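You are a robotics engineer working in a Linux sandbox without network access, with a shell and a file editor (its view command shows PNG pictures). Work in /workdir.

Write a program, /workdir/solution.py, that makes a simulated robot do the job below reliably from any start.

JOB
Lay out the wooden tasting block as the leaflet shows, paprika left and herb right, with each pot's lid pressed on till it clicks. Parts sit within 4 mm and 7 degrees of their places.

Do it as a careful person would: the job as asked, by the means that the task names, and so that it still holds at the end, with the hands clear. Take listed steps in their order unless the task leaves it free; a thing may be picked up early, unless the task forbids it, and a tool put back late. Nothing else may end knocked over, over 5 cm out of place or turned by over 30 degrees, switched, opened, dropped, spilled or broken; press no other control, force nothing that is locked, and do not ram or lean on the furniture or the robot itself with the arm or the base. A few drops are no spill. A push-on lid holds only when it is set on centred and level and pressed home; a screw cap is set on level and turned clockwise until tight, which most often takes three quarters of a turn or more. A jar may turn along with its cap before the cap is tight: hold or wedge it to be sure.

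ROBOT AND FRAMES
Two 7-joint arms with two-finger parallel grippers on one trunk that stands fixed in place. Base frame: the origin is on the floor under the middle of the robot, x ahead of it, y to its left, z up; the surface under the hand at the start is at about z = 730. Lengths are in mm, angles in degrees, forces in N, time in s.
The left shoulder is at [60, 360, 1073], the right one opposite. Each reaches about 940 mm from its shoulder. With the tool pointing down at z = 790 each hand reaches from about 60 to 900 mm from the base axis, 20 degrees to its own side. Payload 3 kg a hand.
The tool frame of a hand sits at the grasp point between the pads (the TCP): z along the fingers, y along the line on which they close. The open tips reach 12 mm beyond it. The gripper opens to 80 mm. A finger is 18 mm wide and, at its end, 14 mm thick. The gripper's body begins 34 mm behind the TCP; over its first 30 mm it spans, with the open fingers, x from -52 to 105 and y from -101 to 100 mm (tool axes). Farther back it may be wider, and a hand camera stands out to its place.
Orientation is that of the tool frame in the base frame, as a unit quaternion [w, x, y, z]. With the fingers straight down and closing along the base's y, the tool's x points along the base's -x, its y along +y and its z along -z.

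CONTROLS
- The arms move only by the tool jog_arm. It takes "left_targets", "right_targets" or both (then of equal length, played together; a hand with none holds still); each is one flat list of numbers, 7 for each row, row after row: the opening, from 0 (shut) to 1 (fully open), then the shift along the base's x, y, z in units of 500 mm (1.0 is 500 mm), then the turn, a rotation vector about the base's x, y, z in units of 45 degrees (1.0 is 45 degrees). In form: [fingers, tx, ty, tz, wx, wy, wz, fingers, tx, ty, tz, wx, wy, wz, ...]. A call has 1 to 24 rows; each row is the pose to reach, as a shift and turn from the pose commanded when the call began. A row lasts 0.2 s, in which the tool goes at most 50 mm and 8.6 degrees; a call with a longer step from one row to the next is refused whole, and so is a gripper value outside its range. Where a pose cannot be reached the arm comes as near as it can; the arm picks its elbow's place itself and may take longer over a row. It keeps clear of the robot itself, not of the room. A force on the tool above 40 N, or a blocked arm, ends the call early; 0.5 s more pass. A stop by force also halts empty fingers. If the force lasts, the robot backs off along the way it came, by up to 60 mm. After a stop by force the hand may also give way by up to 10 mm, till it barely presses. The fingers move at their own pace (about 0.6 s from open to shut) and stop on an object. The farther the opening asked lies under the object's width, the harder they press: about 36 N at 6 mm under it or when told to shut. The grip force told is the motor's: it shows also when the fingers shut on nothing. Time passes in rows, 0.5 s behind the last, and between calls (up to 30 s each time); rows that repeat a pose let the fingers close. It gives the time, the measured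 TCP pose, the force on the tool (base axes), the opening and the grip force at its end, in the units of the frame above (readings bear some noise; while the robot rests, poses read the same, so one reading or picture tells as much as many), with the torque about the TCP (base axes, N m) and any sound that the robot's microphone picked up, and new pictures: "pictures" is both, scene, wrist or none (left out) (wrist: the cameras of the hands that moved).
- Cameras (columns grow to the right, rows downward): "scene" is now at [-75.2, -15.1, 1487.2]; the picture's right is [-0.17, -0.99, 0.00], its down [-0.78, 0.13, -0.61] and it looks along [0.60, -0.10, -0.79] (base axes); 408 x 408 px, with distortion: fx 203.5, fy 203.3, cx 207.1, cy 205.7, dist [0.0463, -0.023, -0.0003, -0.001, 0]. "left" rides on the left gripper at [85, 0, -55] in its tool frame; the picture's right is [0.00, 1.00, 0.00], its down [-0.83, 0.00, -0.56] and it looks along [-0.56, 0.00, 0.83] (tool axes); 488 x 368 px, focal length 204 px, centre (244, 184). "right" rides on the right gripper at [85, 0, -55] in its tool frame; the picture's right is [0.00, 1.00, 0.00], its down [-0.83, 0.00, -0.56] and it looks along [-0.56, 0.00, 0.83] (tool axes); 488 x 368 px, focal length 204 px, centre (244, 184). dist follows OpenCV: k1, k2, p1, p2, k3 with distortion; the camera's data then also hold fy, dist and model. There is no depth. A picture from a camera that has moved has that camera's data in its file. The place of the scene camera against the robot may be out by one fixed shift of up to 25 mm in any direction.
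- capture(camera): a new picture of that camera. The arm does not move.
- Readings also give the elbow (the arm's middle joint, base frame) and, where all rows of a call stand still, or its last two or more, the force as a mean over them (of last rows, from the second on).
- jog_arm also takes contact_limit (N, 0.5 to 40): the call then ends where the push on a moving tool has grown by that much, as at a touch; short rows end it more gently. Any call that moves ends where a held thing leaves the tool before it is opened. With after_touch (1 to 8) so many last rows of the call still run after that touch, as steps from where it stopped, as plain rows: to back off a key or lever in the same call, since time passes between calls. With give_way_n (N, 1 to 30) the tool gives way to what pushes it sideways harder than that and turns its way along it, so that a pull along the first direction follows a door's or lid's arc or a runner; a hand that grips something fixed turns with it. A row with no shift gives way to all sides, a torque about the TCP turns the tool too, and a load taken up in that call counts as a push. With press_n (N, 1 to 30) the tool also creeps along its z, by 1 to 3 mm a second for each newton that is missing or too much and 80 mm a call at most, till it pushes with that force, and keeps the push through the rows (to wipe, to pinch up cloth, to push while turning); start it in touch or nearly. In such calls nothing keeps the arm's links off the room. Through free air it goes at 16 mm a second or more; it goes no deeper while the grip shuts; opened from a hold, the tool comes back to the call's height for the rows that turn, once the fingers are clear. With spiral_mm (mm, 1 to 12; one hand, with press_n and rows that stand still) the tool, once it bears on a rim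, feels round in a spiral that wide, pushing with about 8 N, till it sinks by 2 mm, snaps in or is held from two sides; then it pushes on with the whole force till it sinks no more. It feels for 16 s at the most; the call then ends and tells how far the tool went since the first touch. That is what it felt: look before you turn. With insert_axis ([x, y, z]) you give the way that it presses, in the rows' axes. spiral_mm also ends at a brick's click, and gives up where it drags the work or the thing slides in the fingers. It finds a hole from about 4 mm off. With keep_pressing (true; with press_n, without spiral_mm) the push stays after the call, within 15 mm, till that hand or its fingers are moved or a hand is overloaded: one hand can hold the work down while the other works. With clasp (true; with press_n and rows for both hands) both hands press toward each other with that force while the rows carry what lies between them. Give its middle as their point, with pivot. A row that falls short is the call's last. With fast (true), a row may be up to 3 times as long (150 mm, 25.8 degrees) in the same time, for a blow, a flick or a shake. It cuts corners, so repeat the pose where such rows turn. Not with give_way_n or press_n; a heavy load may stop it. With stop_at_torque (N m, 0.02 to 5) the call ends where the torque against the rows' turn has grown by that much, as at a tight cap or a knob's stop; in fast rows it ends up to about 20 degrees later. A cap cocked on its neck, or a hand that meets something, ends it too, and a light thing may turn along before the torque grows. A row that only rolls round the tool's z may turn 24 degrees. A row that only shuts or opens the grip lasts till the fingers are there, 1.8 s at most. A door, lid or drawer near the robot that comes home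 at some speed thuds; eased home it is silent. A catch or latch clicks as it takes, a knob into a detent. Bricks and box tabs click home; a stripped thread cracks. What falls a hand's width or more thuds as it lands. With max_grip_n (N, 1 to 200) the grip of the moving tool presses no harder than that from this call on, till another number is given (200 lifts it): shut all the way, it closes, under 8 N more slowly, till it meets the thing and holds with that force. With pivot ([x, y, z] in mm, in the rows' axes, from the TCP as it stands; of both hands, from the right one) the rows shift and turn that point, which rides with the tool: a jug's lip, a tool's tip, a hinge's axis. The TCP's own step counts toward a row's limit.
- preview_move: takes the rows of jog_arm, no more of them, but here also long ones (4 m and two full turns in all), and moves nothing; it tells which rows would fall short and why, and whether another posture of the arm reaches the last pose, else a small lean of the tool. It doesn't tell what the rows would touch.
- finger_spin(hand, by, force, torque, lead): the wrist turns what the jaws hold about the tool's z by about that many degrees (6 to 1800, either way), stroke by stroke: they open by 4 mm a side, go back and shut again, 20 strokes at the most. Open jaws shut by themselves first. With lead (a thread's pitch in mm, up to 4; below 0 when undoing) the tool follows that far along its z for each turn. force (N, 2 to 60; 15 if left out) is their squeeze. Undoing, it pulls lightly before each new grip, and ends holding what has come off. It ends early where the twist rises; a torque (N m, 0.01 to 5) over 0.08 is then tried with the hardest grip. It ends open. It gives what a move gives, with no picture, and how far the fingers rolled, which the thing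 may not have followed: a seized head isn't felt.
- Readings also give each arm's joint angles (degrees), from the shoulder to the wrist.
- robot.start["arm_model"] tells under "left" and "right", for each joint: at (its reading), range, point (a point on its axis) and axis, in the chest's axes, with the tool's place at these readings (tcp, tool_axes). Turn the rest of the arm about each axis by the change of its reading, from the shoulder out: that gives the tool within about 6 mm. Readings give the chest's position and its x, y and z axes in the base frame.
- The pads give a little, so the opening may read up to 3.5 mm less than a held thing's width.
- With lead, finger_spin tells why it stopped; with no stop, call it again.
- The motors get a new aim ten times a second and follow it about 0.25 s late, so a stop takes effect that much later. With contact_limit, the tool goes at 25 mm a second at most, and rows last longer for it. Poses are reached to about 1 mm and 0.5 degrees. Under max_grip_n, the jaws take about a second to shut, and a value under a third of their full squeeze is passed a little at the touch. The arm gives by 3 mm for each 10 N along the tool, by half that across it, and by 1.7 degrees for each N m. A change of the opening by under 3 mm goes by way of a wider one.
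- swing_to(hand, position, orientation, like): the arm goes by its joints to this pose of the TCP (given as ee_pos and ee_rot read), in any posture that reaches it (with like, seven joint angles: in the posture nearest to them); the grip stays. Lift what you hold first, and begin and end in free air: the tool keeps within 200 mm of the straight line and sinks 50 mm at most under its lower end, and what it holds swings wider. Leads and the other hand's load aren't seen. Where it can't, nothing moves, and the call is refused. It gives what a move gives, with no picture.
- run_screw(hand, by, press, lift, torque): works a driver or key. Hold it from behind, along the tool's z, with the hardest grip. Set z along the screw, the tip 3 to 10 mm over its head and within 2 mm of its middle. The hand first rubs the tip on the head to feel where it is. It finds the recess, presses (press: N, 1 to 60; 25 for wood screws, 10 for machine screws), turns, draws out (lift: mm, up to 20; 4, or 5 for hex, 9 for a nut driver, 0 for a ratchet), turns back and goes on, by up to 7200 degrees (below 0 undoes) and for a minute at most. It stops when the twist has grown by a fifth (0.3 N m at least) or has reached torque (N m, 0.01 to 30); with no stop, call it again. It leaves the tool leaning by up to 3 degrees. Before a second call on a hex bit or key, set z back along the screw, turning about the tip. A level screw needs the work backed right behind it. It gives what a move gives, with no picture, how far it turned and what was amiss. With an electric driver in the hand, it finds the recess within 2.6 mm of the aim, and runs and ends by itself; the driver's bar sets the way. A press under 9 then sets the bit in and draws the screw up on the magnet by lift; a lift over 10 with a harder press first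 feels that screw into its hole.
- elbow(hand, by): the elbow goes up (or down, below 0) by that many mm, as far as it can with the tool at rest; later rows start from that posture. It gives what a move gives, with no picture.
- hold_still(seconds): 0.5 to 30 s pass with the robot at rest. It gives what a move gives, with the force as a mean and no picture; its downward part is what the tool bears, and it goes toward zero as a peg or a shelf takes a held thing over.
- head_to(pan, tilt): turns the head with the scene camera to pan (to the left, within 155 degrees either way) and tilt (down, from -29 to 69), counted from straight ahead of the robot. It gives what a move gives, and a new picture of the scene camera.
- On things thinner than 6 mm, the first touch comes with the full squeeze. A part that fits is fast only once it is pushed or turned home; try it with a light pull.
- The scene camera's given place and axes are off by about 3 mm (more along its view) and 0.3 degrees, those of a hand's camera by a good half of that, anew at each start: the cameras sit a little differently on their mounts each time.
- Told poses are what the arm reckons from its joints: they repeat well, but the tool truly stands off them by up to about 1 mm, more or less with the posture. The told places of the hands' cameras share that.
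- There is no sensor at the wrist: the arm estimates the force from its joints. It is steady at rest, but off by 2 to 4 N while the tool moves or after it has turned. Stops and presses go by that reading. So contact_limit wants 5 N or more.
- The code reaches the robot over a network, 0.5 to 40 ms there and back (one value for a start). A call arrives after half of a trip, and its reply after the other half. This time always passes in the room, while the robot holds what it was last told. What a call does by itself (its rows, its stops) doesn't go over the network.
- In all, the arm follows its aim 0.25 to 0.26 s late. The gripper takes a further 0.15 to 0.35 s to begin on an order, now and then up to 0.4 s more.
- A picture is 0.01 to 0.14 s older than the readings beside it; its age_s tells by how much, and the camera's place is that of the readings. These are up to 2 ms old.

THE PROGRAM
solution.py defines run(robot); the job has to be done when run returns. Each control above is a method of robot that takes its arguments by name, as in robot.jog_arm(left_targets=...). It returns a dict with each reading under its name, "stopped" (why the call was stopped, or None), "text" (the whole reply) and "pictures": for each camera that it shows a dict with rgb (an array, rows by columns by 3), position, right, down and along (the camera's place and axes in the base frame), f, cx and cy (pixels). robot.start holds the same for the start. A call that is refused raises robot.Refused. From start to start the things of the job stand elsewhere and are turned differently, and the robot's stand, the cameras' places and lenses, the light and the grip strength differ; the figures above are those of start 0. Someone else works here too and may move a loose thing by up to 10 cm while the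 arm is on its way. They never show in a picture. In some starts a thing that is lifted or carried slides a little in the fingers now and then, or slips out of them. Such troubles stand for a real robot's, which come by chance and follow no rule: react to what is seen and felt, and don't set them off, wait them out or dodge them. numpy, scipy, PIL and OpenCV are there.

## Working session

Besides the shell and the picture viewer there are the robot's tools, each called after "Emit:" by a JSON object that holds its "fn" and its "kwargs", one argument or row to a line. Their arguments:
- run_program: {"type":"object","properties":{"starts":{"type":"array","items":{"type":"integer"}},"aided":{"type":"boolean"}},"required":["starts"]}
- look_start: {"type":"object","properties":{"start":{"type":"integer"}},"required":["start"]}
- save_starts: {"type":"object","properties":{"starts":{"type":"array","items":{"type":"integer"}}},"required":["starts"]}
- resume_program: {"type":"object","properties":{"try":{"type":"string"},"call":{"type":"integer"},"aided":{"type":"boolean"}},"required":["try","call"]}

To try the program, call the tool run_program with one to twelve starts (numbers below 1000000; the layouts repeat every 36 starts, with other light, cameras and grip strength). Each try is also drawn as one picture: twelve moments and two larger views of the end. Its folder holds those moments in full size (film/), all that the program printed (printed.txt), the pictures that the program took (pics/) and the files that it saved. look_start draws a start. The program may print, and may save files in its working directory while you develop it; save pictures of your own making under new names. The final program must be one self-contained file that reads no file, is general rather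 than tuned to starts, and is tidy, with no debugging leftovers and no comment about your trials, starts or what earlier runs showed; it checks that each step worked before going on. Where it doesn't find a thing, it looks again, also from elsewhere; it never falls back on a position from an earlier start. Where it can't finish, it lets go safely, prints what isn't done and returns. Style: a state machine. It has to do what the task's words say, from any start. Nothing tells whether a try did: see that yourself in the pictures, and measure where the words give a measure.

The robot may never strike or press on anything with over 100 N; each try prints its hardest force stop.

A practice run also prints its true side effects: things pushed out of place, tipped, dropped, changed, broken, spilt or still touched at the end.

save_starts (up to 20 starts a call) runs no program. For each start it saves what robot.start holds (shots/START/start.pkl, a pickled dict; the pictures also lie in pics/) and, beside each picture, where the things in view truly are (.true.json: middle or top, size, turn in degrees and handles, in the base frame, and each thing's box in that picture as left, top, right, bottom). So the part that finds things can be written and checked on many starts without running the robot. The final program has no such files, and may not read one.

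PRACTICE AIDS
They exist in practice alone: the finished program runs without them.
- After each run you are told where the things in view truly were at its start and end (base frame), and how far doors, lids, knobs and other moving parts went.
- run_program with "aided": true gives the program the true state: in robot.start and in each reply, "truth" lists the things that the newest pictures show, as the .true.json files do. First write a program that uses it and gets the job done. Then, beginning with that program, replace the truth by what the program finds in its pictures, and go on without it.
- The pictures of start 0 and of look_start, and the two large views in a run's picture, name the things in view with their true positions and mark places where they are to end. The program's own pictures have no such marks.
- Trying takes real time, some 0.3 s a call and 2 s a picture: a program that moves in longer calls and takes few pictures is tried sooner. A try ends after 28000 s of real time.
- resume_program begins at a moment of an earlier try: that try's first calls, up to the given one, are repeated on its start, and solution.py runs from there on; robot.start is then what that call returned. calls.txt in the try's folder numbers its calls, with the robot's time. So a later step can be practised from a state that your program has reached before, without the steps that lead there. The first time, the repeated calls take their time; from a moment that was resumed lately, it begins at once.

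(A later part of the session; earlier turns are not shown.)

View /workdir/tmp/v.png

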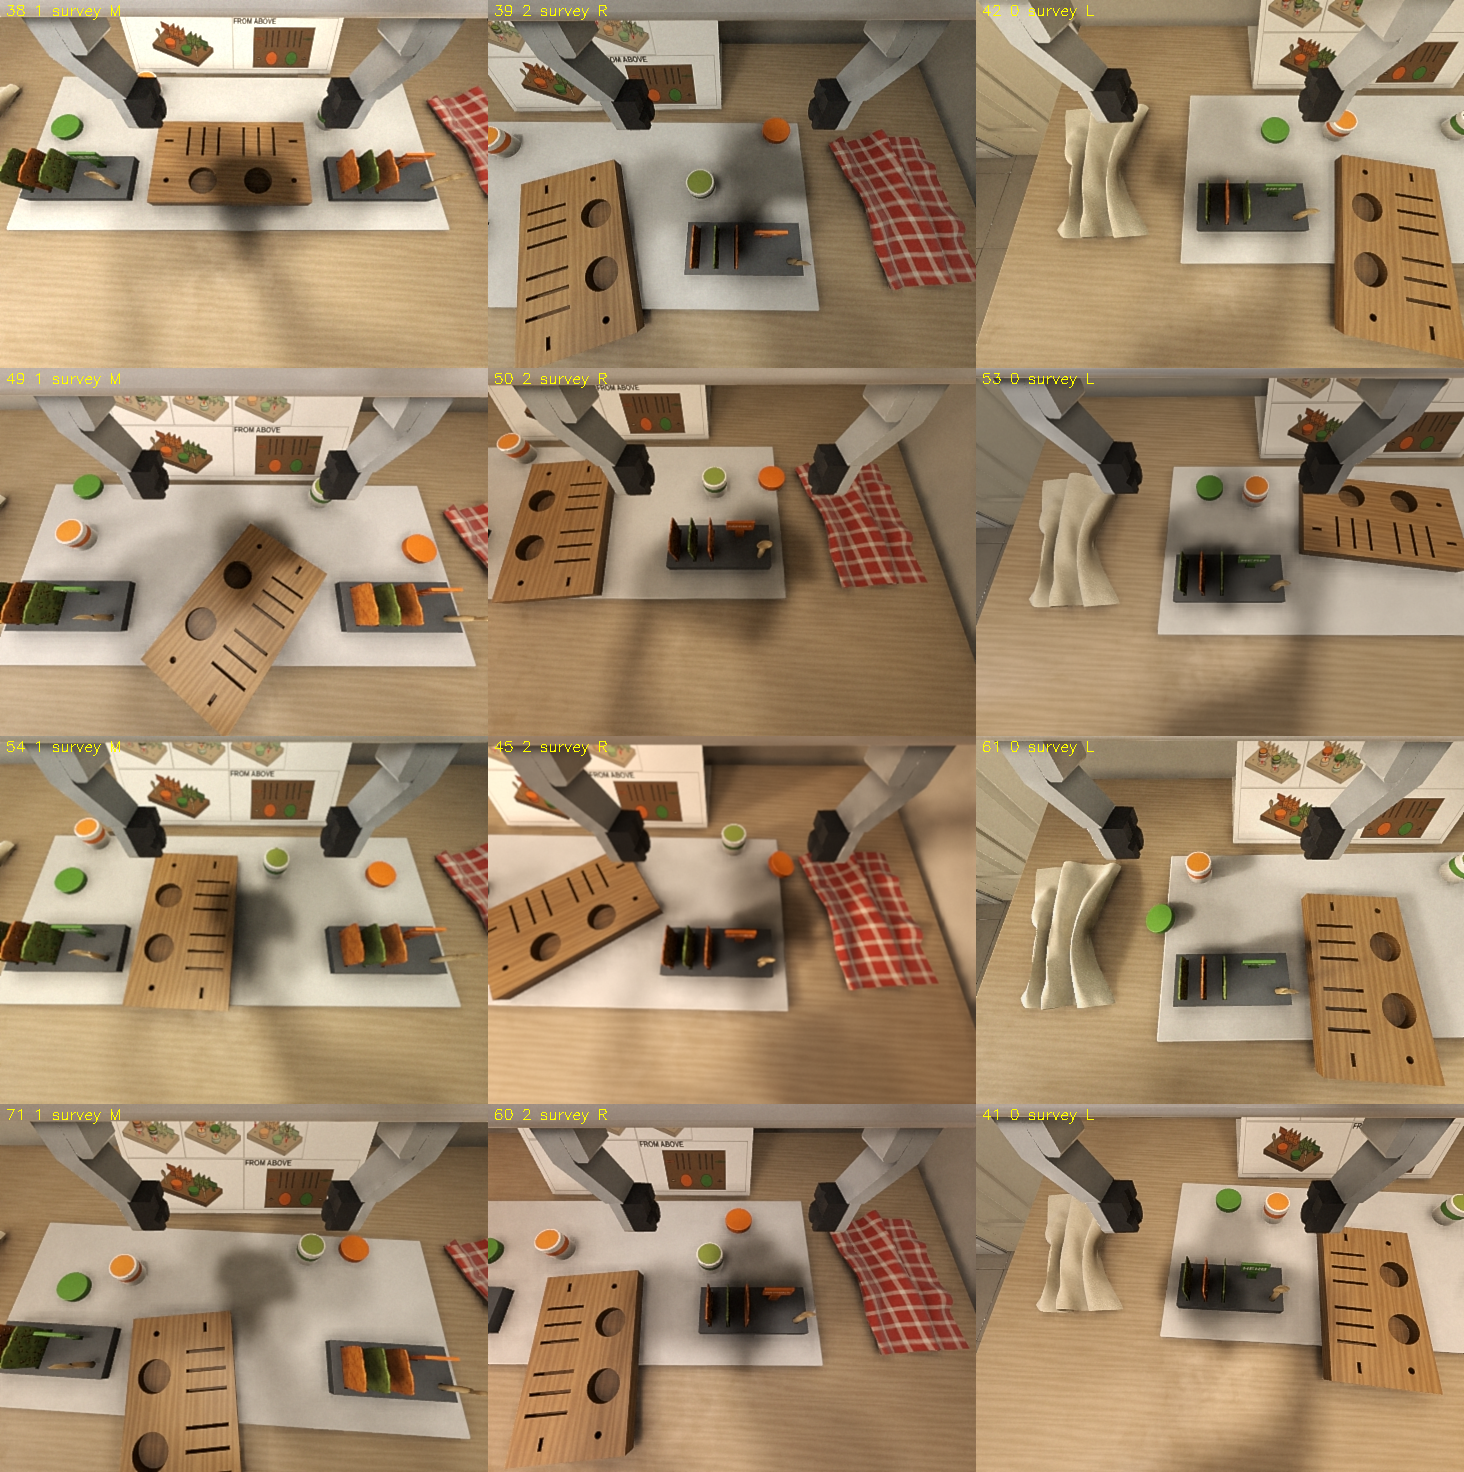

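```bash
cd /workdir && ls && ls src tmp runs && cat src/a_geometry.py
```

```text
pics
runs
shots
solution.py
src
start0
tmp
runs:
002_start1
004_start0
005_start4
006_start20
007_start2
008_start0
009_start37
009_start40
009_start41
009_start43
009_start44
009_start45
010_start37
010_start41
010_start43
010_start44
010_start45
010_start71
011_start38
011_start39
011_start42
011_start49
011_start50
011_start53
011_start54
011_start55
011_start59
011_start60
011_start61
011_start65

src:
a_geometry.py
b_motion.py
c_plan.py

tmp:
aided1.py
build.py
ca.py
cal0.py
e1.py
e2.py
e3.py
e4.py
ev.py
f0.py
geo.py
ikfit.py
lib.py
m.py
mk.sh
mv.py
p0.py
p1.py
s0_left.png
s0_right.png
scenes0.png
scenes1.png
scenes2.png
st.py
st2.py
sv.py
truth.py
v.png
v.py
w.png
"""Lay out the cracker tasting block as its leaflet shows.

Lengths are in mm and angles in degrees. A pose is a 4 x 4 matrix. A part's frame has its origin in the
middle of its foot; the frame of the block or of a holder has it in the middle of the top face, with x to
the right and y to the back as the leaflet draws them.
"""
from dataclasses import dataclass, field

import cv2
import numpy as np
from scipy.ndimage import gaussian_filter1d
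from scipy.spatial.transform import Rotation

HANDS = ("left", "right")
FLAVOURS = ("paprika", "herb")

# ---------------------------------------------------------------------------------------------- the set

TABLE_Z, BOARD_Z = 730.0, 740.0
BOARD_SIZE = (720.0, 320.0)
BLOCK_SIZE = (260.0, 150.0, 24.0)
HOLDER_SIZE = (170.0, 75.0, 20.0)
SIZES = {"cracker": (3.2, 54.0, 67.0), "sign": (42.0, 4.0, 64.0), "spoon": (21.0, 8.0, 82.0),
         "pot": (44.0, 44.0, 38.0), "lid": (51.0, 51.0, 12.0)}
ROUND = ("pot", "lid")

# Openings in the block's herb half (the paprika half mirrors it) and in a holder: x, y, width, length.
BLOCK_OPENINGS = {"cracker": [(22, 35, 4.6, 56.6), (48, 35, 4.6, 56.6), (74, 35, 4.6, 56.6)],
                  "sign": [(108, 35, 15.2, 5.2)], "pot": [(45, -38, 45.7, 45.7)], "spoon": [(104, -38, 9.2, 9.2)]}
HOLDER_OPENINGS = {"cracker": [(-67, 0, 4.6, 56.6), (-39, 0, 4.6, 56.6), (-11, 0, 4.6, 56.6)],
                   "sign": [(34, 18, 15.2, 5.2)], "spoon": [(67, -18, 9.2, 9.2)]}
BLOCK_DEPTH = {"cracker": 18.0, "sign": 18.0, "spoon": 18.0, "pot": 18.0}
HOLDER_DEPTH = 16.0
LID_OVERLAP = 7.0

# The leaflet's steps after the first, which is the block itself.
STEPS = [("cracker", "paprika"), ("cracker", "herb"), ("sign", "paprika"), ("sign", "herb"), ("pot", "paprika"),
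         ("pot", "herb"), ("lid", "paprika"), ("lid", "herb"), ("spoon", "paprika"), ("spoon", "herb")]


# ---------------------------------------------------------------------------------------------- poses

def turn(axis, angle):
    pose = np.eye(4)
    pose[:3, :3] = Rotation.from_euler(axis, angle, degrees=True).as_matrix()
    return pose


def shift(x=0.0, y=0.0, z=0.0):
    pose = np.eye(4)
    pose[:3, 3] = x, y, z
    return pose


def planar(x, y, z, yaw):
    return shift(x, y, z) @ turn("z", yaw)


def inverse(pose):
    return np.linalg.inv(pose)


def apply(pose, points):
    return np.asarray(points, float) @ pose[:3, :3].T + pose[:3, 3]


def unit(vectors):
    return vectors / np.maximum(np.linalg.norm(vectors, axis=-1, keepdims=True), 1e-9)


def wrap(angle):
    return (angle + 180.0) % 360.0 - 180.0


def yaw_of(pose):
    return np.degrees(np.arctan2(pose[1, 0], pose[0, 0]))


def rotation_between(start, end):
    return Rotation.from_matrix(end[:3, :3] @ start[:3, :3].T).as_rotvec(degrees=True)


def distance(a, b):
    return float(np.linalg.norm(a[:3, 3] - b[:3, 3]))


def tool_pose(position, yaw=0.0, tilt=0.0):
    """Fingers down, with the camera behind them when facing along yaw; tilt swings the tips ahead."""
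    return planar(*position, yaw) @ turn("y", 180.0 - tilt)


def tool_angles(pose):
    yaw = np.degrees(np.arctan2(-pose[0, 1], pose[1, 1]))
    fingers = turn("z", -yaw)[:3, :3] @ pose[:3, 2]
    return yaw, np.degrees(np.arctan2(fingers[0], -fingers[2]))


def box_points(low, high, spacing=5.0):
    """Points on the faces of a box."""
    axes = [np.linspace(a, b, int(np.ceil((b - a) / spacing)) + 1) for a, b in zip(low, high)]
    grid = np.stack(np.meshgrid(*axes, indexing="ij"), -1).reshape(-1, 3)
    return grid[(np.isclose(grid, low) | np.isclose(grid, high)).any(1)]


def cylinder_points(radius, low, high, spacing=4.0):
    angles = np.linspace(0, 2 * np.pi, max(8, int(2 * np.pi * radius / spacing)), endpoint=False)
    ring = np.c_[np.cos(angles), np.sin(angles), np.zeros_like(angles)] * radius
    return np.vstack([ring + [0, 0, z] for z in np.linspace(low, high, int((high - low) / spacing) + 2)])


PART_POINTS = {
    "cracker": box_points((-1.6, -27, 0), (1.6, 27, 67), 4.0),
    "sign": np.vstack([box_points((-7, -2, 0), (7, 2, 40), 4.0), box_points((-21, -2, 40), (21, 2, 64), 4.0)]),
    "spoon": np.vstack([cylinder_points(4, 0, 54), box_points((-10.5, -4, 60), (10.5, 3, 76), 4.0),
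                        box_points((-4, -4, 76), (4, 0, 82), 4.0)]),
    "pot": cylinder_points(22, 0, 38),
    "lid": cylinder_points(25.5, 0, 12),
}


def slab_points(size):
    return box_points((-size[0] / 2, -size[1] / 2, -size[2]), (size[0] / 2, size[1] / 2, 0), 7.0)


def leaflet_points():
    """The leaflet's leaning face, in the frame of the board that it stands behind."""
    across, up = np.meshgrid(np.linspace(-215, 215, 44), np.linspace(0, 1, 31))
    return np.c_[across.ravel(), 174 + 135 * up.ravel(), -10 + 268 * up.ravel()]


# ---------------------------------------------------------------------------------------------- the arms

def gripper_boxes(opening):
    """The hand as boxes in the tool frame: low corners, high corners, and how many of them are fingers."""
    half = opening / 2
    fingers = [((-9.5, half, -8), (9.5, half + 14.5, 12)), ((-10, half + 6, -12), (10, half + 17.5, -8)),
               ((-11, half + 8, -17), (11, half + 21, -12)), ((-13, half + 9, -34), (13, half + 27, -17))]
    fingers += [((a[0], -b[1], a[2]), (b[0], -a[1], b[2])) for a, b in fingers]
    body = [((-19, -102, -52), (19, 102, -34)), ((-31, -105, -125), (31, 105, -50)),
            ((72, -19, -86), (108, 19, -46)), ((25, -9, -102), (80, 9, -64)), ((-54, -19, -88), (-28, 19, -42)),
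            ((-75, -75, -270), (75, 75, -115))]
    low, high = np.array(fingers + body, float).transpose(1, 0, 2)
    return low, high, len(fingers)


def box_gaps(points, low, high):
    """The distance from each box to the nearest point."""
    if not len(points):
        return np.full(len(low), np.inf)
    outside = np.maximum(low[:, None] - points, points - high[:, None])
    return (np.linalg.norm(np.maximum(outside, 0), axis=2) + np.minimum(outside.max(2), 0)).min(1)


def gripper_gaps(pose, opening, points, floor):
    """The room that the fingers and the body of a hand leave to the points, and the body to the floor."""
    low, high, count = gripper_boxes(opening)
    local = apply(inverse(pose), points)
    gaps = box_gaps(local[(np.abs(local[:, :2]) < 140).all(1) & (local[:, 2] < 45)], low, high)
    up = pose[2, :3]
    lowest = pose[2, 3] + np.minimum(low * up, high * up).sum(1)
    return gaps[:count].min(), min(gaps[count:].min(), lowest[count:].min() - floor)


class Kinematics:
    """One arm's joints. Postures keep the elbow swung inward, away from the walls and shelves."""

    SWIVEL = 22.0

    def __init__(self, model, chest):
        self.rest = np.array(model["at"], float)
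        self.limits = np.array(model["range"], float)
        self.points = apply(chest, model["point"])
        self.axes = unit(np.array(model["axis"], float) @ chest[:3, :3].T)
        self.tool = shift(*apply(chest, model["tcp"]))
        self.tool[:3, :3] = chest[:3, :3] @ Rotation.from_matrix(np.array(model["tool_axes"]).T).as_matrix()
        self.shoulder = self.points[0]
        self.inward = -np.sign(self.shoulder[1])
        self.solved = {}
        wrist = self.points[4] - self.tool[:3, 3]
        self.wrist_back = -wrist @ self.tool[:3, 2]
        self.wrist_aside = np.sqrt(wrist @ wrist - self.wrist_back ** 2)
        self.span = np.linalg.norm(self.points[3] - self.shoulder) + np.linalg.norm(self.points[4] - self.points[3])

    def spare_reach(self, pose):
        """How far the arm is from being fully stretched at this pose."""
        direction = pose[:3, 2]
        home = self.shoulder - pose[:3, 3] + self.wrist_back * direction
        return self.span - np.linalg.norm(home - self.wrist_aside * unit(home - (home @ direction) * direction))

    def forward(self, joints):
        """The tool's pose, and each joint's point and axis."""
        turns = Rotation.from_rotvec(self.axes * (joints - self.rest)[:, None], degrees=True).as_matrix()
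        chain, link = np.eye(4), np.eye(4)
        points, axes = np.empty((7, 3)), np.empty((7, 3))
        for i, (point, rotation) in enumerate(zip(self.points, turns)):
            points[i], axes[i] = chain[:3, :3] @ point + chain[:3, 3], chain[:3, :3] @ self.axes[i]
            link[:3, :3], link[:3, 3] = rotation, point - rotation @ point
            chain = chain @ link
        return chain @ self.tool, points, axes

    def elbow_axes(self, wrist):
        along = unit(wrist - self.shoulder)
        side = unit(np.cross([0, 0, 1.0], along))
        return side * self.inward, np.cross(along, side)

    def swivel(self, joints):
        _, points, _ = self.forward(joints)
        side, up = self.elbow_axes(points[4])
        return np.degrees(np.arctan2((points[3] - self.shoulder) @ side, (points[3] - self.shoulder) @ up))

    def solve(self, pose):
        """Joint angles for a pose, or None where it is out of reach."""
        key = tuple(np.round(np.r_[pose[:3, 3], 100 * pose[:3, 2]]))
        if key not in self.solved:
            self.solved[key] = self.aim(pose[:3, 3], pose[:3, 2])
        if self.solved[key] is None:
            return None
        joints = self.solved[key].copy()
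        reached, _, axes = self.forward(joints)
        middle = self.limits[6].mean()
        joints[6] = middle + wrap(joints[6] + rotation_between(reached, pose) @ axes[6] - middle)
        return joints

    def aim(self, position, direction):
        """The first six joints bring the fingers to a position and direction; the last only rolls them."""
        ahead = position - self.shoulder
        bearing = np.degrees(np.arctan2(ahead[1] * self.inward, ahead[0]))
        joints = np.array([bearing + 35, 40, -40, 100, 25, 55, 0], float)
        swivel = np.radians(self.SWIVEL)
        for _ in range(40):
            pose, points, axes = self.forward(joints)
            side, up = self.elbow_axes(points[4])
            normal = side * np.cos(swivel) - up * np.sin(swivel)
            error = np.r_[(position - pose[:3, 3]) / 300, direction - pose[:3, 2],
                          (self.shoulder - points[3]) @ normal / 300]
            if np.abs(error).max() < 5e-4:
                return joints if joints[3] > 30 else None
            share = (points[3] - self.shoulder) @ (points[4] - self.shoulder) / np.sum((points[4] - self.shoulder) ** 2)
            moves = np.cross(axes, points[3] - points) * (np.arange(7) < 3)[:, None]
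            moves -= share * np.cross(axes, points[4] - points) * (np.arange(7) < 4)[:, None]
            jacobian = np.c_[np.cross(axes, pose[:3, 3] - points) / 300, np.cross(axes, pose[:3, 2]),
                             moves @ normal / 300][:6].T
            step = np.degrees(np.linalg.solve(jacobian.T @ jacobian + 1e-5 * np.eye(6), jacobian.T @ error))
            joints[:6] += step * min(1.0, 20.0 / np.abs(step).max())
        return None

    def slack(self, joints):
        return np.minimum(joints - self.limits[:, 0], self.limits[:, 1] - joints).min()

    def strain(self, pose):
        """What a pose costs: nothing when it is easy, more near a limit, infinity when out of reach."""
        joints = self.solve(pose) if self.spare_reach(pose) > 3 else None
        if joints is None:
            return np.inf
        slack = self.slack(joints)
        if slack < 10 or joints[3] < 39:
            return np.inf
        return max(0.0, 25 - slack) * 0.6 + max(0.0, 58 - joints[3]) * 0.8
```

```bash
cd /workdir && cat src/b_motion.py src/c_plan.py
```

```text
from a_geometry import *

PARKING = {"left": (400.0, 500.0, 910.0), "right": (400.0, -500.0, 910.0)}


class Setback(Exception):
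    """A step did not work out as planned."""


class Body:
    """The robot and its newest readings."""

    def __init__(self, robot):
        self.robot = robot
        self.reading = robot.start
        chest = shift(*robot.start["chest position"])
        chest[:3, :3] = Rotation.from_matrix(np.array(robot.start["chest axes"]).T).as_matrix()
        self.arms = {name: Arm(self, name, Kinematics(robot.start["arm_model"][name], chest)) for name in HANDS}

    def call(self, control, **arguments):
        try:
            reply = getattr(self.robot, control)(**arguments)
        except self.robot.Refused as refusal:
            raise Setback(f"{control} was refused: {refusal}") from refusal
        self.reading = {**self.reading, **reply}
        return reply


class Arm:
    TRAVEL_Z = 900.0

    def __init__(self, body, name, kinematics):
        self.body, self.name, self.kinematics = body, name, kinematics
        self.asked_opening = 80.0
        self.aim = self.pose
        self.parking = tool_pose(PARKING[name])

    @property
    def pose(self):
        w, x, y, z = self.body.reading[self.name + "_ee_rot"]
        pose = shift(*self.body.reading[self.name + "_ee_pos"])
        pose[:3, :3] = Rotation.from_quat([x, y, z, w]).as_matrix()
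        return pose

    @property
    def joints(self):
        return np.array(self.body.reading[self.name + "_joint angles"], float)

    @property
    def opening(self):
        return self.body.reading[self.name + "_opening"]

    def jog(self, poses, **options):
        """Pass through the poses, one a row, in one call. Rows count from the pose last asked for."""
        start, rows = self.aim, []
        for pose in poses:
            rows += [self.asked_opening / 80, *(pose[:3, 3] - start[:3, 3]) / 500, *rotation_between(start, pose) / 45]
        reply = self.body.call("jog_arm", **{self.name + "_targets": [float(v) for v in rows]}, **options)
        if "on the row's line" in (reply["stopped"] or ""):
            along = unit(poses[-1][:3, 3] - start[:3, 3])
            self.aim = shift(*along * (along @ (self.pose[:3, 3] - start[:3, 3]))) @ start
        else:
            self.aim = self.pose if reply["stopped"] or "press_n" in options else poses[-1]
        return reply

    def line(self, goal, step=25.0, **options):
        """Go straight to a nearby pose; the reply tells whether the move was stopped."""
        start = self.aim
        spin = rotation_between(start, goal)
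        count = min(23, int(max(distance(start, goal) / step, np.linalg.norm(spin) / 6)) + 1)
        poses = []
        for share in np.linspace(0, 1, count + 1)[1:]:
            pose = shift(*(start[:3, 3] + share * (goal[:3, 3] - start[:3, 3])))
            pose[:3, :3] = Rotation.from_rotvec(share * spin, degrees=True).as_matrix() @ start[:3, :3]
            poses.append(pose)
        return self.jog(poses + poses[-1:], **options)

    def go(self, goal, step=25.0, **options):
        """Go straight to a nearby pose through free air."""
        reply = self.line(goal, step, **options)
        if reply["stopped"]:
            raise Setback(f"the {self.name} hand was stopped: {reply['stopped']}")
        if distance(self.pose, goal) > 5:
            self.aim = self.pose
            raise Setback(f"the {self.name} hand fell short")

    def rise(self, height, step=20.0):
        if self.aim[2, 3] < height - 3:
            self.go(shift(z=height - self.aim[2, 3]) @ self.aim, step)

    def set_opening(self, opening, **options):
        self.asked_opening = opening
        return self.jog([self.aim], **options)

    def swing(self, joints, pose=None):
        pose = self.kinematics.forward(joints)[0] if pose is None else pose
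        x, y, z, w = Rotation.from_matrix(pose[:3, :3]).as_quat()
        reply = self.body.call("swing_to", hand=self.name, position=pose[:3, 3].tolist(),
                               orientation=[float(v) for v in (w, x, y, z)], like=[float(v) for v in joints])
        self.aim = self.pose if reply["stopped"] else pose
        if reply["stopped"]:
            raise Setback(f"the {self.name} arm was stopped: {reply['stopped']}")

    def unfold(self):
        """From any posture to one with the elbow ahead and inward, which all later moves keep."""
        self.swing(np.array([15.0 if self.name == "right" else 0.0, 12, 0, 104, 0, 64, 15]))
        self.swing(self.kinematics.solve(self.pose), self.pose)

    def route(self, goal):
        """Poses on the straight way to the goal, turning the way that the wrist allows, and their joint angles."""
        joints = self.kinematics.solve(goal)
        if joints is None:
            raise Setback(f"the {self.name} hand cannot reach that far")
        (yaw, tilt), (end_yaw, end_tilt) = tool_angles(self.pose), tool_angles(goal)
        change = wrap(end_yaw - yaw)
        roll = (joints[6] - self.joints[6]) * np.sign(self.kinematics.forward(joints)[2][6, 2])
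        first = np.r_[self.pose[:3, 3], yaw, tilt]
        last = np.r_[goal[:3, 3], yaw + change + 360 * round((roll - change) / 360), end_tilt]
        poses = [tool_pose(key[:3], *key[3:]) for key in np.linspace(first, last, 9)[1:-1]]
        return [(pose, self.kinematics.solve(pose)) for pose in poses] + [(goal, joints)]

    def keeps_to(self, way):
        """Whether one swing to the end of a way stays close to all of it."""
        end = way[-1][1]
        for share, (pose, _) in zip(np.linspace(0, 1, len(way) + 1)[1:], way[:-1]):
            passed = self.kinematics.forward(self.joints + share * (end - self.joints))[0]
            if distance(passed, pose) > 45 or passed[2, 3] < pose[2, 3] - 15 or passed[:3, 2] @ pose[:3, 2] < 0.99:
                return False
        return True

    def travel(self, goal):
        """Up to a height that clears everything, then across to the goal, which lies at least that high."""
        self.rise(self.TRAVEL_Z)
        way = self.route(goal)
        while way:
            stops = [i for i, (_, joints) in enumerate(way) if joints is not None and self.kinematics.slack(joints) > 4]
            stop = max((i for i in stops if self.keeps_to(way[:i + 1])), default=min(stops, default=len(way) - 1))
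            self.swing(way[stop][1], way[stop][0])
            way = way[stop + 1:]

    def above(self, pose):
        return shift(z=max(0.0, self.TRAVEL_Z - pose[2, 3])) @ pose
from a_geometry import *

# Per kind: the height of the grasp point over the foot, and the openings to take hold and to let go.
GRASP_HEIGHT = {"cracker": 59.0, "sign": 56.0, "spoon": 60.0, "pot": 33.0, "lid": 13.5}
OPEN_TO_TAKE = {"cracker": 13.0, "sign": 16.0, "spoon": 22.0, "pot": 58.0, "lid": 64.0}
OPEN_TO_LEAVE = {"cracker": 10.0, "sign": 12.0, "spoon": 17.0, "pot": 52.0, "lid": 58.0}


@dataclass(eq=False)
class Part:
    kind: str
    flavour: str | None
    pose: np.ndarray

    @property
    def points(self):
        return apply(self.pose, PART_POINTS[self.kind])


@dataclass
class Transfer:
    """One hand takes a part from the pose start to the pose goal, with the tool at grasp in the part's frame."""
    cost: float
    arm: object = None
    grasp: np.ndarray = None
    start: np.ndarray = None
    goal: np.ndarray = None


def grasps(kind):
    """Ways to hold an upright part, the plainest first, each with what its oddness costs."""
    found = []
    if kind in ROUND:
        for tilt in (0, 8, -8, 16, -16, 24, -24, 32, -32, 40, -40, 46, -46):
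            lean = np.radians(abs(tilt))
            tips = 12 * np.cos(lean) + 9.5 * np.sin(lean) - 12 if kind == "lid" else 0.0
            for extra, up, back in [(0, 0, 0), (8, 4, 0)] + [(10, 0, 6)] * (abs(tilt) > 30):
                pose = tool_pose((-back * np.sign(tilt), 0, GRASP_HEIGHT[kind] + tips + up), 0, tilt)
                found.append((abs(tilt) + extra, pose))
    else:
        asides = {"cracker": (0, 12, -12), "sign": (0, 9, -9), "spoon": (0,)}[kind]
        for yaw in (90, 270) if kind == "cracker" else (0, 180):
            for tilt in (0, 8, -8, 16, -16, 23, -23, 30, -30, 36, -36):
                for up in (0, 4, 8):
                    for aside in asides:
                        pose = turn("z", yaw) @ tool_pose((aside, 0, GRASP_HEIGHT[kind] + up), 0, tilt)
                        found.append((abs(tilt) + 1.5 * up + abs(aside), pose))
    return sorted(found, key=lambda item: item[0])


GRASPS = {kind: grasps(kind) for kind in SIZES}


def pose_cost(arm, pose, opening, obstacles):
    """What it costs to bring the tool down to a pose; infinity where it would not get there untouched."""
    if arm.kinematics.spare_reach(pose) < 3:
        return np.inf
    fingers, body = gripper_gaps(pose, opening, obstacles, BOARD_Z)
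    if fingers < 2 or body < 4:
        return np.inf
    return max(0.0, 4 - fingers) * 2 + max(0.0, 14 - body) * 1.5 + arm.kinematics.strain(pose)


def best_spin(arm, grasp, pose, spins, opening, obstacles):
    """The cheapest of the poses that differ from pose by a spin that makes no difference to the part."""
    ahead = np.degrees(np.arctan2(*(pose[:2, 3] - arm.kinematics.shoulder[:2])[::-1]))
    best = np.inf, None
    options = [(extra + 0.02 * abs(wrap(tool_angles(pose @ turn("z", spin) @ grasp)[0] - ahead)), spin)
               for extra, spin in spins]
    for extra, spin in sorted(options):
        if extra < best[0]:
            spun = pose @ turn("z", spin)
            cost = extra + pose_cost(arm, spun @ grasp, opening, obstacles)
            if cost < best[0]:
                best = cost, spun
    return best


def near(points, pose):
    return points[np.linalg.norm(points[:, :2] - pose[:2, 3], axis=1) < 200]


def plan_transfer(arms, kind, start, goal, obstacles, limit=np.inf):
    """The cheapest way to take a part from start to goal in one go."""
    any_spin = [(0.0, spin) for spin in range(0, 360, 15)]
    start_spins = any_spin if kind in ROUND else [(0.0, 0)]
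    goal_spins = any_spin if kind in ROUND else [(0.0, 0)] + [(40.0, 180)] * (kind == "cracker")
    at_start, at_goal = near(obstacles, start), near(obstacles, goal)
    best = Transfer(limit)
    for oddness, grasp in GRASPS[kind]:
        for arm in arms:
            if oddness >= best.cost:
                return best
            taking, taken = best_spin(arm, grasp, start, start_spins, OPEN_TO_TAKE[kind], at_start)
            if oddness + taking < best.cost:
                leaving, left = best_spin(arm, grasp, goal, goal_spins, OPEN_TO_LEAVE[kind], at_goal)
                if oddness + taking + leaving < best.cost:
                    best = Transfer(oddness + taking + leaving, arm, grasp, taken, left)
    return best
```

```bash
cd /workdir && cat tmp/aided1.py tmp/cal0.py tmp/mv.py tmp/build.py
```

```text
import pickle, time
LOG=[]
NAMES={('pot','paprika'):'paprika dip pot',('pot','herb'):'herb dip pot',('lid','paprika'):'orange pot lid',('lid','herb'):'green pot lid'}
def tname(kind,fl): return NAMES.get((kind,fl)) or ('tasting spoon' if kind=='spoon' else f'{fl} {kind}')
class Dev:
    def __init__(s,robot):
        s.body=Body(robot); s.arms=list(s.body.arms.values()); s.truth=list(robot.start['truth'])
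    def snap(s,arm,tag):
        r=s.body.call('capture',camera=arm if isinstance(arm,str) else arm.name)
        P=dict(r['pictures'][arm if isinstance(arm,str) else arm.name]); P['tag']=tag; P['truth']=r.get('truth'); P['t']=s.body.reading['time_s']
        if not isinstance(arm,str): P['ee']=arm.pose[:3,3]; P['R']=arm.pose[:3,:3]; P['opening']=arm.opening; P['hand']=arm.name
        LOG.append(P); return r['truth']
def tpose(t,kind):
    h=SIZES[kind][2]
    return planar(t['centre'][0],t['centre'][1],t['centre'][2]-h/2,t['yaw'] if kind not in ROUND else 0)
def say(body,arm,tag,r):
    print(f"  {tag} t={body.reading['time_s']:.1f} z={arm.pose[2,3]:.1f} op={arm.opening} F={body.reading[arm.name+'_wrist_force']} stop={r['stopped']}", [k for k in r if 'sound' in k or 'hear' in k], [l for l in r['text'].split('\n') if 'click' in l or 'sound' in l or 'thud' in l or 'slid' in l or 'slip' in l])
CALLS=[]
class Proxy:
    def __init__(s,r): s._r=r; s.start=r.start; s.Refused=r.Refused
    def __getattr__(s,n):
        f=getattr(s._r,n)
        def g(**k):
            r=f(**k); CALLS.append((n,k,{a:b for a,b in r.items() if a!='pictures'}))
            if r.get('heard'): print('  HEARD',r['heard'],r['time_s'])
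            if r.get('stopped') and 'as much as was asked' not in r['stopped']: print('  STOPPED',r['stopped'],r['time_s'])
            return r
        return g
def run(robot):
    try: job(Proxy(robot))
    finally: pickle.dump(LOG,open('log.pkl','wb')); pickle.dump(CALLS,open('calls.pkl','wb'))
def job(robot):
    D=Dev(robot); body=D.body; arms=D.arms; L,R=arms
    L.unfold()
    L.travel(tool_pose((620,140,1000),0,-15)); tr=D.snap(L,'survey L')
    L.travel(L.parking)
    R.unfold()
    R.travel(tool_pose((620,-130,1000),0,-15)); tr=tr+D.snap(R,'survey M')
    R.travel(tool_pose((620,-380,1000),0,-15)); tr=tr+D.snap(R,'survey R')
    tr=list({(t['name'],tuple(t['centre'])):t for t in tr}.values())
    T={}
    for t in tr: T.setdefault(t['name'],[]).append(t)
    for t in D.truth:
        if not any(np.linalg.norm(np.array(t['centre'])-u['centre'])<3 for u in T.get(t['name'],[])): T.setdefault(t['name'],[]).append(t); print('added',t['name'])
    B=T['tasting block'][0]; B=planar(*B['centre'][:2],764,B['yaw'])
    H=[planar(*T[n][0]['centre'][:2],760,T[n][0]['yaw'])@shift(-34,-18) for n in('herb sign','paprika sign')]
    board=planar(*(H[0][:2,3]+H[1][:2,3])/2,740,yaw_of(H[0]))@shift(0,75)
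    parts=[]
    for kind in SIZES:
        for fl in (FLAVOURS if kind!='spoon' else (None,)):
            for t in T[tname(kind,fl)]: parts.append(Part(kind,fl,tpose(t,kind)))
    fixed=np.vstack([apply(B,slab_points(BLOCK_SIZE)),apply(board,leaflet_points())]+[apply(h,slab_points(HOLDER_SIZE)) for h in H])
    rng=np.random.default_rng(int(abs(robot.start['left_ee_pos'][0])*10)); done=set(); last=R; pots={}
    for kind,fl in STEPS:
        sgn=-1 if fl=='paprika' else 1
        for o in BLOCK_OPENINGS['pot' if kind=='lid' else kind]:
            local=shift(sgn*o[0],o[1],-BLOCK_DEPTH[kind] if kind!='lid' else -BLOCK_DEPTH['pot']+38-LID_OVERLAP)
            goal=B@local
            best=Transfer(np.inf); bp=None
            for p in [p for p in parts if p.kind==kind and p.flavour in(fl,None) and p not in done]:
                pts=np.vstack([fixed]+[q.points for q in parts if q is not p and not(kind=='lid' and q.kind=='pot' and q.flavour==fl)])
                t=plan_transfer(arms,kind,p.pose,goal,pts,best.cost)
                if t.arm: best=t;bp=p
            if bp is None: print('NO PLAN',kind,fl); continue
            arm=best.arm
            print('\n'+kind[:3],fl[0],arm.name[0],'%.0f'%tool_angles(best.grasp)[1],'t%.0f'%body.reading['time_s'],end='; ',flush=True)
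            if last is not None and last is not arm: last.travel(last.parking)
            last=arm
            try:
                take=best.start@best.grasp
                arm.asked_opening=OPEN_TO_TAKE[kind]
                arm.travel(arm.above(take))
                arm.go(shift(z=45)@take)
                tr=D.snap(arm,f'prepick {kind} {fl}')
                c=[t for t in tr if t['name']==tname(kind,fl)]
                if c:
                    t=min(c,key=lambda t:np.linalg.norm(np.array(t['centre'][:2])-bp.pose[:2,3])); now=tpose(t,kind)
                    d=now[:3,3]-bp.pose[:3,3]
                    if np.linalg.norm(d)>1: print('  MOVED',d,t)
                    take=shift(*d)@take
                    if t.get('tilt',0)>10: raise Setback('tilted')
                else: print('  not in view')
                arm.go(shift(z=18)@take,10)
                arm.go(take,6)
                r=arm.set_opening(0); 
                held=inverse(arm.pose)@shift(*d)@best.start
                D.snap(arm,f'shut {kind} {fl}')
                arm.go(shift(z=25)@arm.aim,8)
                arm.rise(arm.TRAVEL_Z)
                put=best.goal@inverse(held)
                depth=BLOCK_DEPTH.get(kind,LID_OVERLAP)
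                arm.travel(arm.above(put))
                tr=D.snap(arm,f'over {kind} {fl}')
                c=[t for t in tr if t['name']=='tasting block']
                if c:
                    B2=planar(*c[0]['centre'][:2],764,c[0]['yaw'])
                    if distance(B,B2)>0.5: print('  BLOCK MOVED',c[0])
                    put=B2@inverse(B)@put; B=B2
                if arm.opening<1:
                    print('LOST',[t for t in tr+D.snap('scene','lost') if t['name']==tname(kind,fl)],'hand',arm.pose[:3,3]); raise Setback('lost')
                off=rng.uniform(-1,1,2)*(2.5 if kind!='lid' else 2.0)
                put=best.goal@shift(*off)@inverse(best.goal)@put
                arm.go(shift(z=depth+9)@put,15)
                tr=D.snap(arm,f'hover {kind} {fl}')
                c=[t for t in tr if t['name']==tname(kind,fl)]
                exp=arm.pose@held
                if c:
                    t=min(c,key=lambda t:np.linalg.norm(np.array(t['centre'][:2])-exp[:2,3]))
                    if np.linalg.norm(tpose(t,kind)[:3,3]-exp[:3,3])>1.6 or t.get('tilt',0)>1: print('  held err',np.round(tpose(t,kind)[:3,3]-exp[:3,3],1),'yaw',round(wrap(t['yaw']-yaw_of(exp)),1),'tilt',t.get('tilt'),'op',arm.opening)
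                r=arm.line(shift(z=-3)@put,2.5,contact_limit=8)
                left=arm.pose[2,3]-put[2,3]
                print('off %.1f %.1f left %.1f'%(*off,left),end='; ')
                if left>(12 if kind!='lid' else 3):
                    D.snap(arm,f'rim {kind} {fl}')
                    r=arm.jog([arm.aim]*2,press_n=10 if kind!='lid' else 18,spiral_mm=4,insert_axis=[0,0,-1])
                    print('SPIRAL',np.round(apply(inverse(put@held@shift(*-off)),(arm.pose@held)[:3,3]),1),repr(r['stopped']),[l for l in r['text'].split('\n') if not l.startswith(('left','right','chest','head','time'))],end='; ')
                elif kind=='lid':
                    r=arm.jog([arm.aim]*8,press_n=20,insert_axis=[0,0,-1])
                    print('PRESS %.1f'%(arm.pose[2,3]-put[2,3]),body.reading[arm.name+'_wrist_force'],repr(r['stopped']),end='; ')
                r=arm.set_opening(OPEN_TO_LEAVE[kind])
                arm.go(shift(z=40)@arm.aim,10)
                tr=D.snap(arm,f'after {kind} {fl}')
                c=[t for t in tr if t['name']==tname(kind,fl)]
                if c:
                    t=min(c,key=lambda t:np.linalg.norm(np.array(t['centre'][:2])-goal[:2,3]))
                    if np.linalg.norm(apply(inverse(B@local),tpose(t,kind)[:3,3]))>2: print('  placed',np.round(apply(inverse(B@local),tpose(t,kind)[:3,3]),1),'yaw',round(wrap(t['yaw']-yaw_of(B)),1),'tilt',t.get('tilt'),t.get('foot_top_z'))
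                arm.rise(arm.TRAVEL_Z)
            except Setback as e:
                print('  SETBACK',e); D.snap(arm,'setback'); D.snap('scene','setback'); arm.set_opening(OPEN_TO_LEAVE[kind]); arm.rise(arm.TRAVEL_Z)
            bp.pose=goal; done.add(bp)
    last.travel(last.parking)
    D.snap('scene','end')
import sys; sys.path.insert(0,'/workdir/tmp')
from geo import *
from lib import *
from scipy.optimize import least_squares
from scipy.ndimage import gaussian_filter1d
NOM_R=np.array([[0,1,0],[-np.cos(np.radians(34.3)),0,-np.sin(np.radians(34.3))],[-np.sin(np.radians(34.3)),0,np.cos(np.radians(34.3))]]).T
def rectpts(cx,cy,w,h,st=3):
    X=[];D=[]
    for sx in(-1,1):
        n=max(1,int((h-2.5)/st)); 
        for y in (np.linspace(-h/2+1.5,h/2-1.5,n) if n>1 else [0]): X.append([cx+sx*w/2,cy+y,0]); D.append([sx,0,0])
        n=max(1,int((w-2.5)/st))
        for x in (np.linspace(-w/2+1.5,w/2-1.5,n) if n>1 else [0]): X.append([cx+x,cy+sx*h/2,0]); D.append([0,sx,0])
    return np.array(X,float),np.array(D,float)
def circ(cx,cy,r,n):
    a=np.arange(n)*2*np.pi/n; D=np.c_[np.cos(a),np.sin(a),0*a]; return D*r+[cx,cy,0],D
feats=[('slot%d'%x,*rectpts(x,35,4.6,56.4)) for x in(-74,-48,-22,22,48,74)]+[('sign%d'%x,*rectpts(x,35,15.2,5.2,2)) for x in(-108,108)]+[('pot%d'%x,*circ(x,-38,22.8,40)) for x in(-45,45)]+[('sp%d'%x,*circ(x,-38,4.6,12)) for x in(-104,104)]+[('out',*rectpts(0,0,260,150,6))]
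X=np.vstack([f[1] for f in feats]); D=np.vstack([f[2] for f in feats]); ID=np.concatenate([[i]*len(f[1]) for i,f in enumerate(feats)])
T=np.cross([0,0,1],D)
def cam(P,he):
    R0=np.c_[P['right'],P['down'],P['along']]; R0=Rot.from_matrix(R0).as_matrix()
    R=R0@Rot.from_rotvec(he[3:],degrees=True).as_matrix()
    return dict(position=P['position']+R0@he[:3],right=R[:,0],down=R[:,1],along=R[:,2],f=P['f'],cx=P['cx'],cy=P['cy'])
def W(b,X): return X@Rz(b[3]).T+b[:3]
def measure(P,C,b,rad):
    uv=proj(C,W(b,X))-0.5; t=proj(C,W(b,X+T*.1))-0.5-uv; t/=np.linalg.norm(t,axis=1)[:,None]; n=np.c_[t[:,1],-t[:,0]]
    n*=np.sign(((proj(C,W(b,X+D*.1))-0.5-uv)*n).sum(1))[:,None]
    s=np.arange(-rad-2,rad+2.01,0.25); im=P['rgb'].astype(np.float32)
    pr=0
    for k in(-1,0,1):
        g=(uv[:,None]+s[None,:,None]*n[:,None]+k*t[:,None]).astype(np.float32); pr=pr+cv2.remap(im,g[...,0],g[...,1],cv2.INTER_CUBIC)/3
    g=gaussian_filter1d(pr,2.5,axis=1,order=1)*4
    sc=np.where((ID==len(feats)-1)[:,None],np.linalg.norm(g,axis=2),g.sum(2)/1.7)
    sc[:,:7]=0; sc[:,-7:]=0
    i=np.clip(sc.argmax(1),1,len(s)-2); a=np.arange(len(i)); y0,y1,y2=sc[a,i-1],sc[a,i],sc[a,i+1]
    off=s[i]+0.25*np.clip(0.5*(y0-y2)/(y0-2*y1+y2-1e-9),-1,1)
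    ok=(y1>6)&(y0>0)&(y2>0)&(uv[:,0]>4)&(uv[:,0]<483)&(uv[:,1]>4)&(uv[:,1]<240)
    return uv+n*off[:,None]+0.5,n,ok
def calib(V,b0,sig=0.3,verbose=True):
    x=np.r_[np.zeros(6),b0,np.zeros(3*len(V))]
    for rad in(4,2.5,1.5,1.5):
        M=[measure(P,cam(P,x[:6]),x[6:10]+np.r_[x[10+3*i:13+3*i],0],rad) for i,P in enumerate(V)]
        def res(x,raw=False):
            r=[((proj(cam(P,x[:6]),W(x[6:10]+np.r_[x[10+3*i:13+3*i],0],X))-m)*n).sum(1) for i,(P,(m,n,ok)) in enumerate(zip(V,M))]
            if raw: return r
            r=np.concatenate([a[m[2]] for a,m in zip(r,M)]); r=np.sign(r)*np.sqrt(np.log1p((r/0.4)**2))*0.4/0.4
            return np.r_[r,x[:3]/1.5,x[3:6]/0.2,x[10:]/sig,(x[8]-764)/0.7]
        x=least_squares(res,x).x
    return x,res(x,True),M
if __name__=='__main__':
  for run,idx,b0 in [('007_start2',[0,1,2,3,4],[705,-110,764,-90]),('007_start2',[0,1,2,3],[705,-110,764,-90]),('007_start2',[11,20,29,13,31],[705,-110,764,-90]),('005_start4',[5,6,7,8,9],[655,-210,764,-90])]:
    L=pickle.load(open(f'/workdir/runs/{run}/log.pkl','rb')); V=[L[i] for i in idx]
    x,r,M=calib(V,np.array(b0,float))
    np.set_printoptions(precision=2,suppress=True)
    print(run,'he',x[:6],'blk',x[6:10]); print(x[10:].reshape(-1,3))
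    P=V[0]; C=cam(P,x[:6]); print(' given in tool',P['R'].T@(P['position']-P['ee']),'est',P['R'].T@(C['position']-P['ee']))
    for Q in(P,C): print(' rot vs nom',Rot.from_matrix(NOM_R.T@P['R'].T@np.c_[Q['right'],Q['down'],Q['along']]).as_rotvec(degrees=True))
    print(' mad',[round(float(np.median(np.abs(a[m[2]]))),2) for a,m in zip(r,M)])
    for j,f in enumerate(feats):
        A=[];y=[]
        for i,(P,a,m) in enumerate(zip(V,r,M)):
            k=m[2]&(ID==j)&(np.abs(a)<1.2); C=cam(P,x[:6]); b=x[6:10]
            sc=((proj(C,W(b,X+D*.1))-proj(C,W(b,X)))*m[1]).sum(1)*10
            A.append(np.c_[D[k,:2],D[k,:2]**2]); y.append(-a[k]/sc[k])
        A=np.vstack(A);y=np.concatenate(y)
        if len(y)>5 and len(idx)==5: print('  ',f[0],len(y),np.linalg.lstsq(A,y,rcond=None)[0])
import pickle,sys,glob,numpy as np,cv2
from PIL import Image
# usage: mv.py scale ncols run:tagsubstr[:n] ...
sc=float(sys.argv[1]); nc=int(sys.argv[2]); ims=[]
for a in sys.argv[3:]:
    p=a.split(':'); run=sorted(glob.glob(f'/workdir/runs/*_start{p[0]}' if '_' not in p[0] else f'/workdir/runs/{p[0]}'))[-1]
    L=pickle.load(open(run+'/log.pkl','rb'))
    i=int(p[1]) if p[1].isdigit() else [i for i,P in enumerate(L) if p[1] in P['tag']][int(p[2]) if len(p)>2 else 0]
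    im=L[i]['rgb']
    if im.shape[1]==488: im=im[::-1,::-1]
    im=cv2.resize(im,(int(488*sc),int(368*sc)),interpolation=cv2.INTER_CUBIC)
    cv2.putText(im,f"{p[0]} {i} {L[i]['tag']}",(5,15),0,0.5,(255,255,0),1); ims.append(im)
while len(ims)%nc: ims.append(ims[0]*0)
Image.fromarray(np.vstack([np.hstack(ims[i:i+nc]) for i in range(0,len(ims),nc)])).save('/workdir/tmp/v.png')
import sys,re
files=sys.argv[1:]
out=[]
for f in files:
    s=open(f).read()
    s=re.sub(r'^from [a-z]_\w+ import \*\n','',s,flags=re.M)
    out.append(s.strip('\n'))
open('/workdir/solution.py','w').write('\n\n\n'.join(out)+'\n')
```

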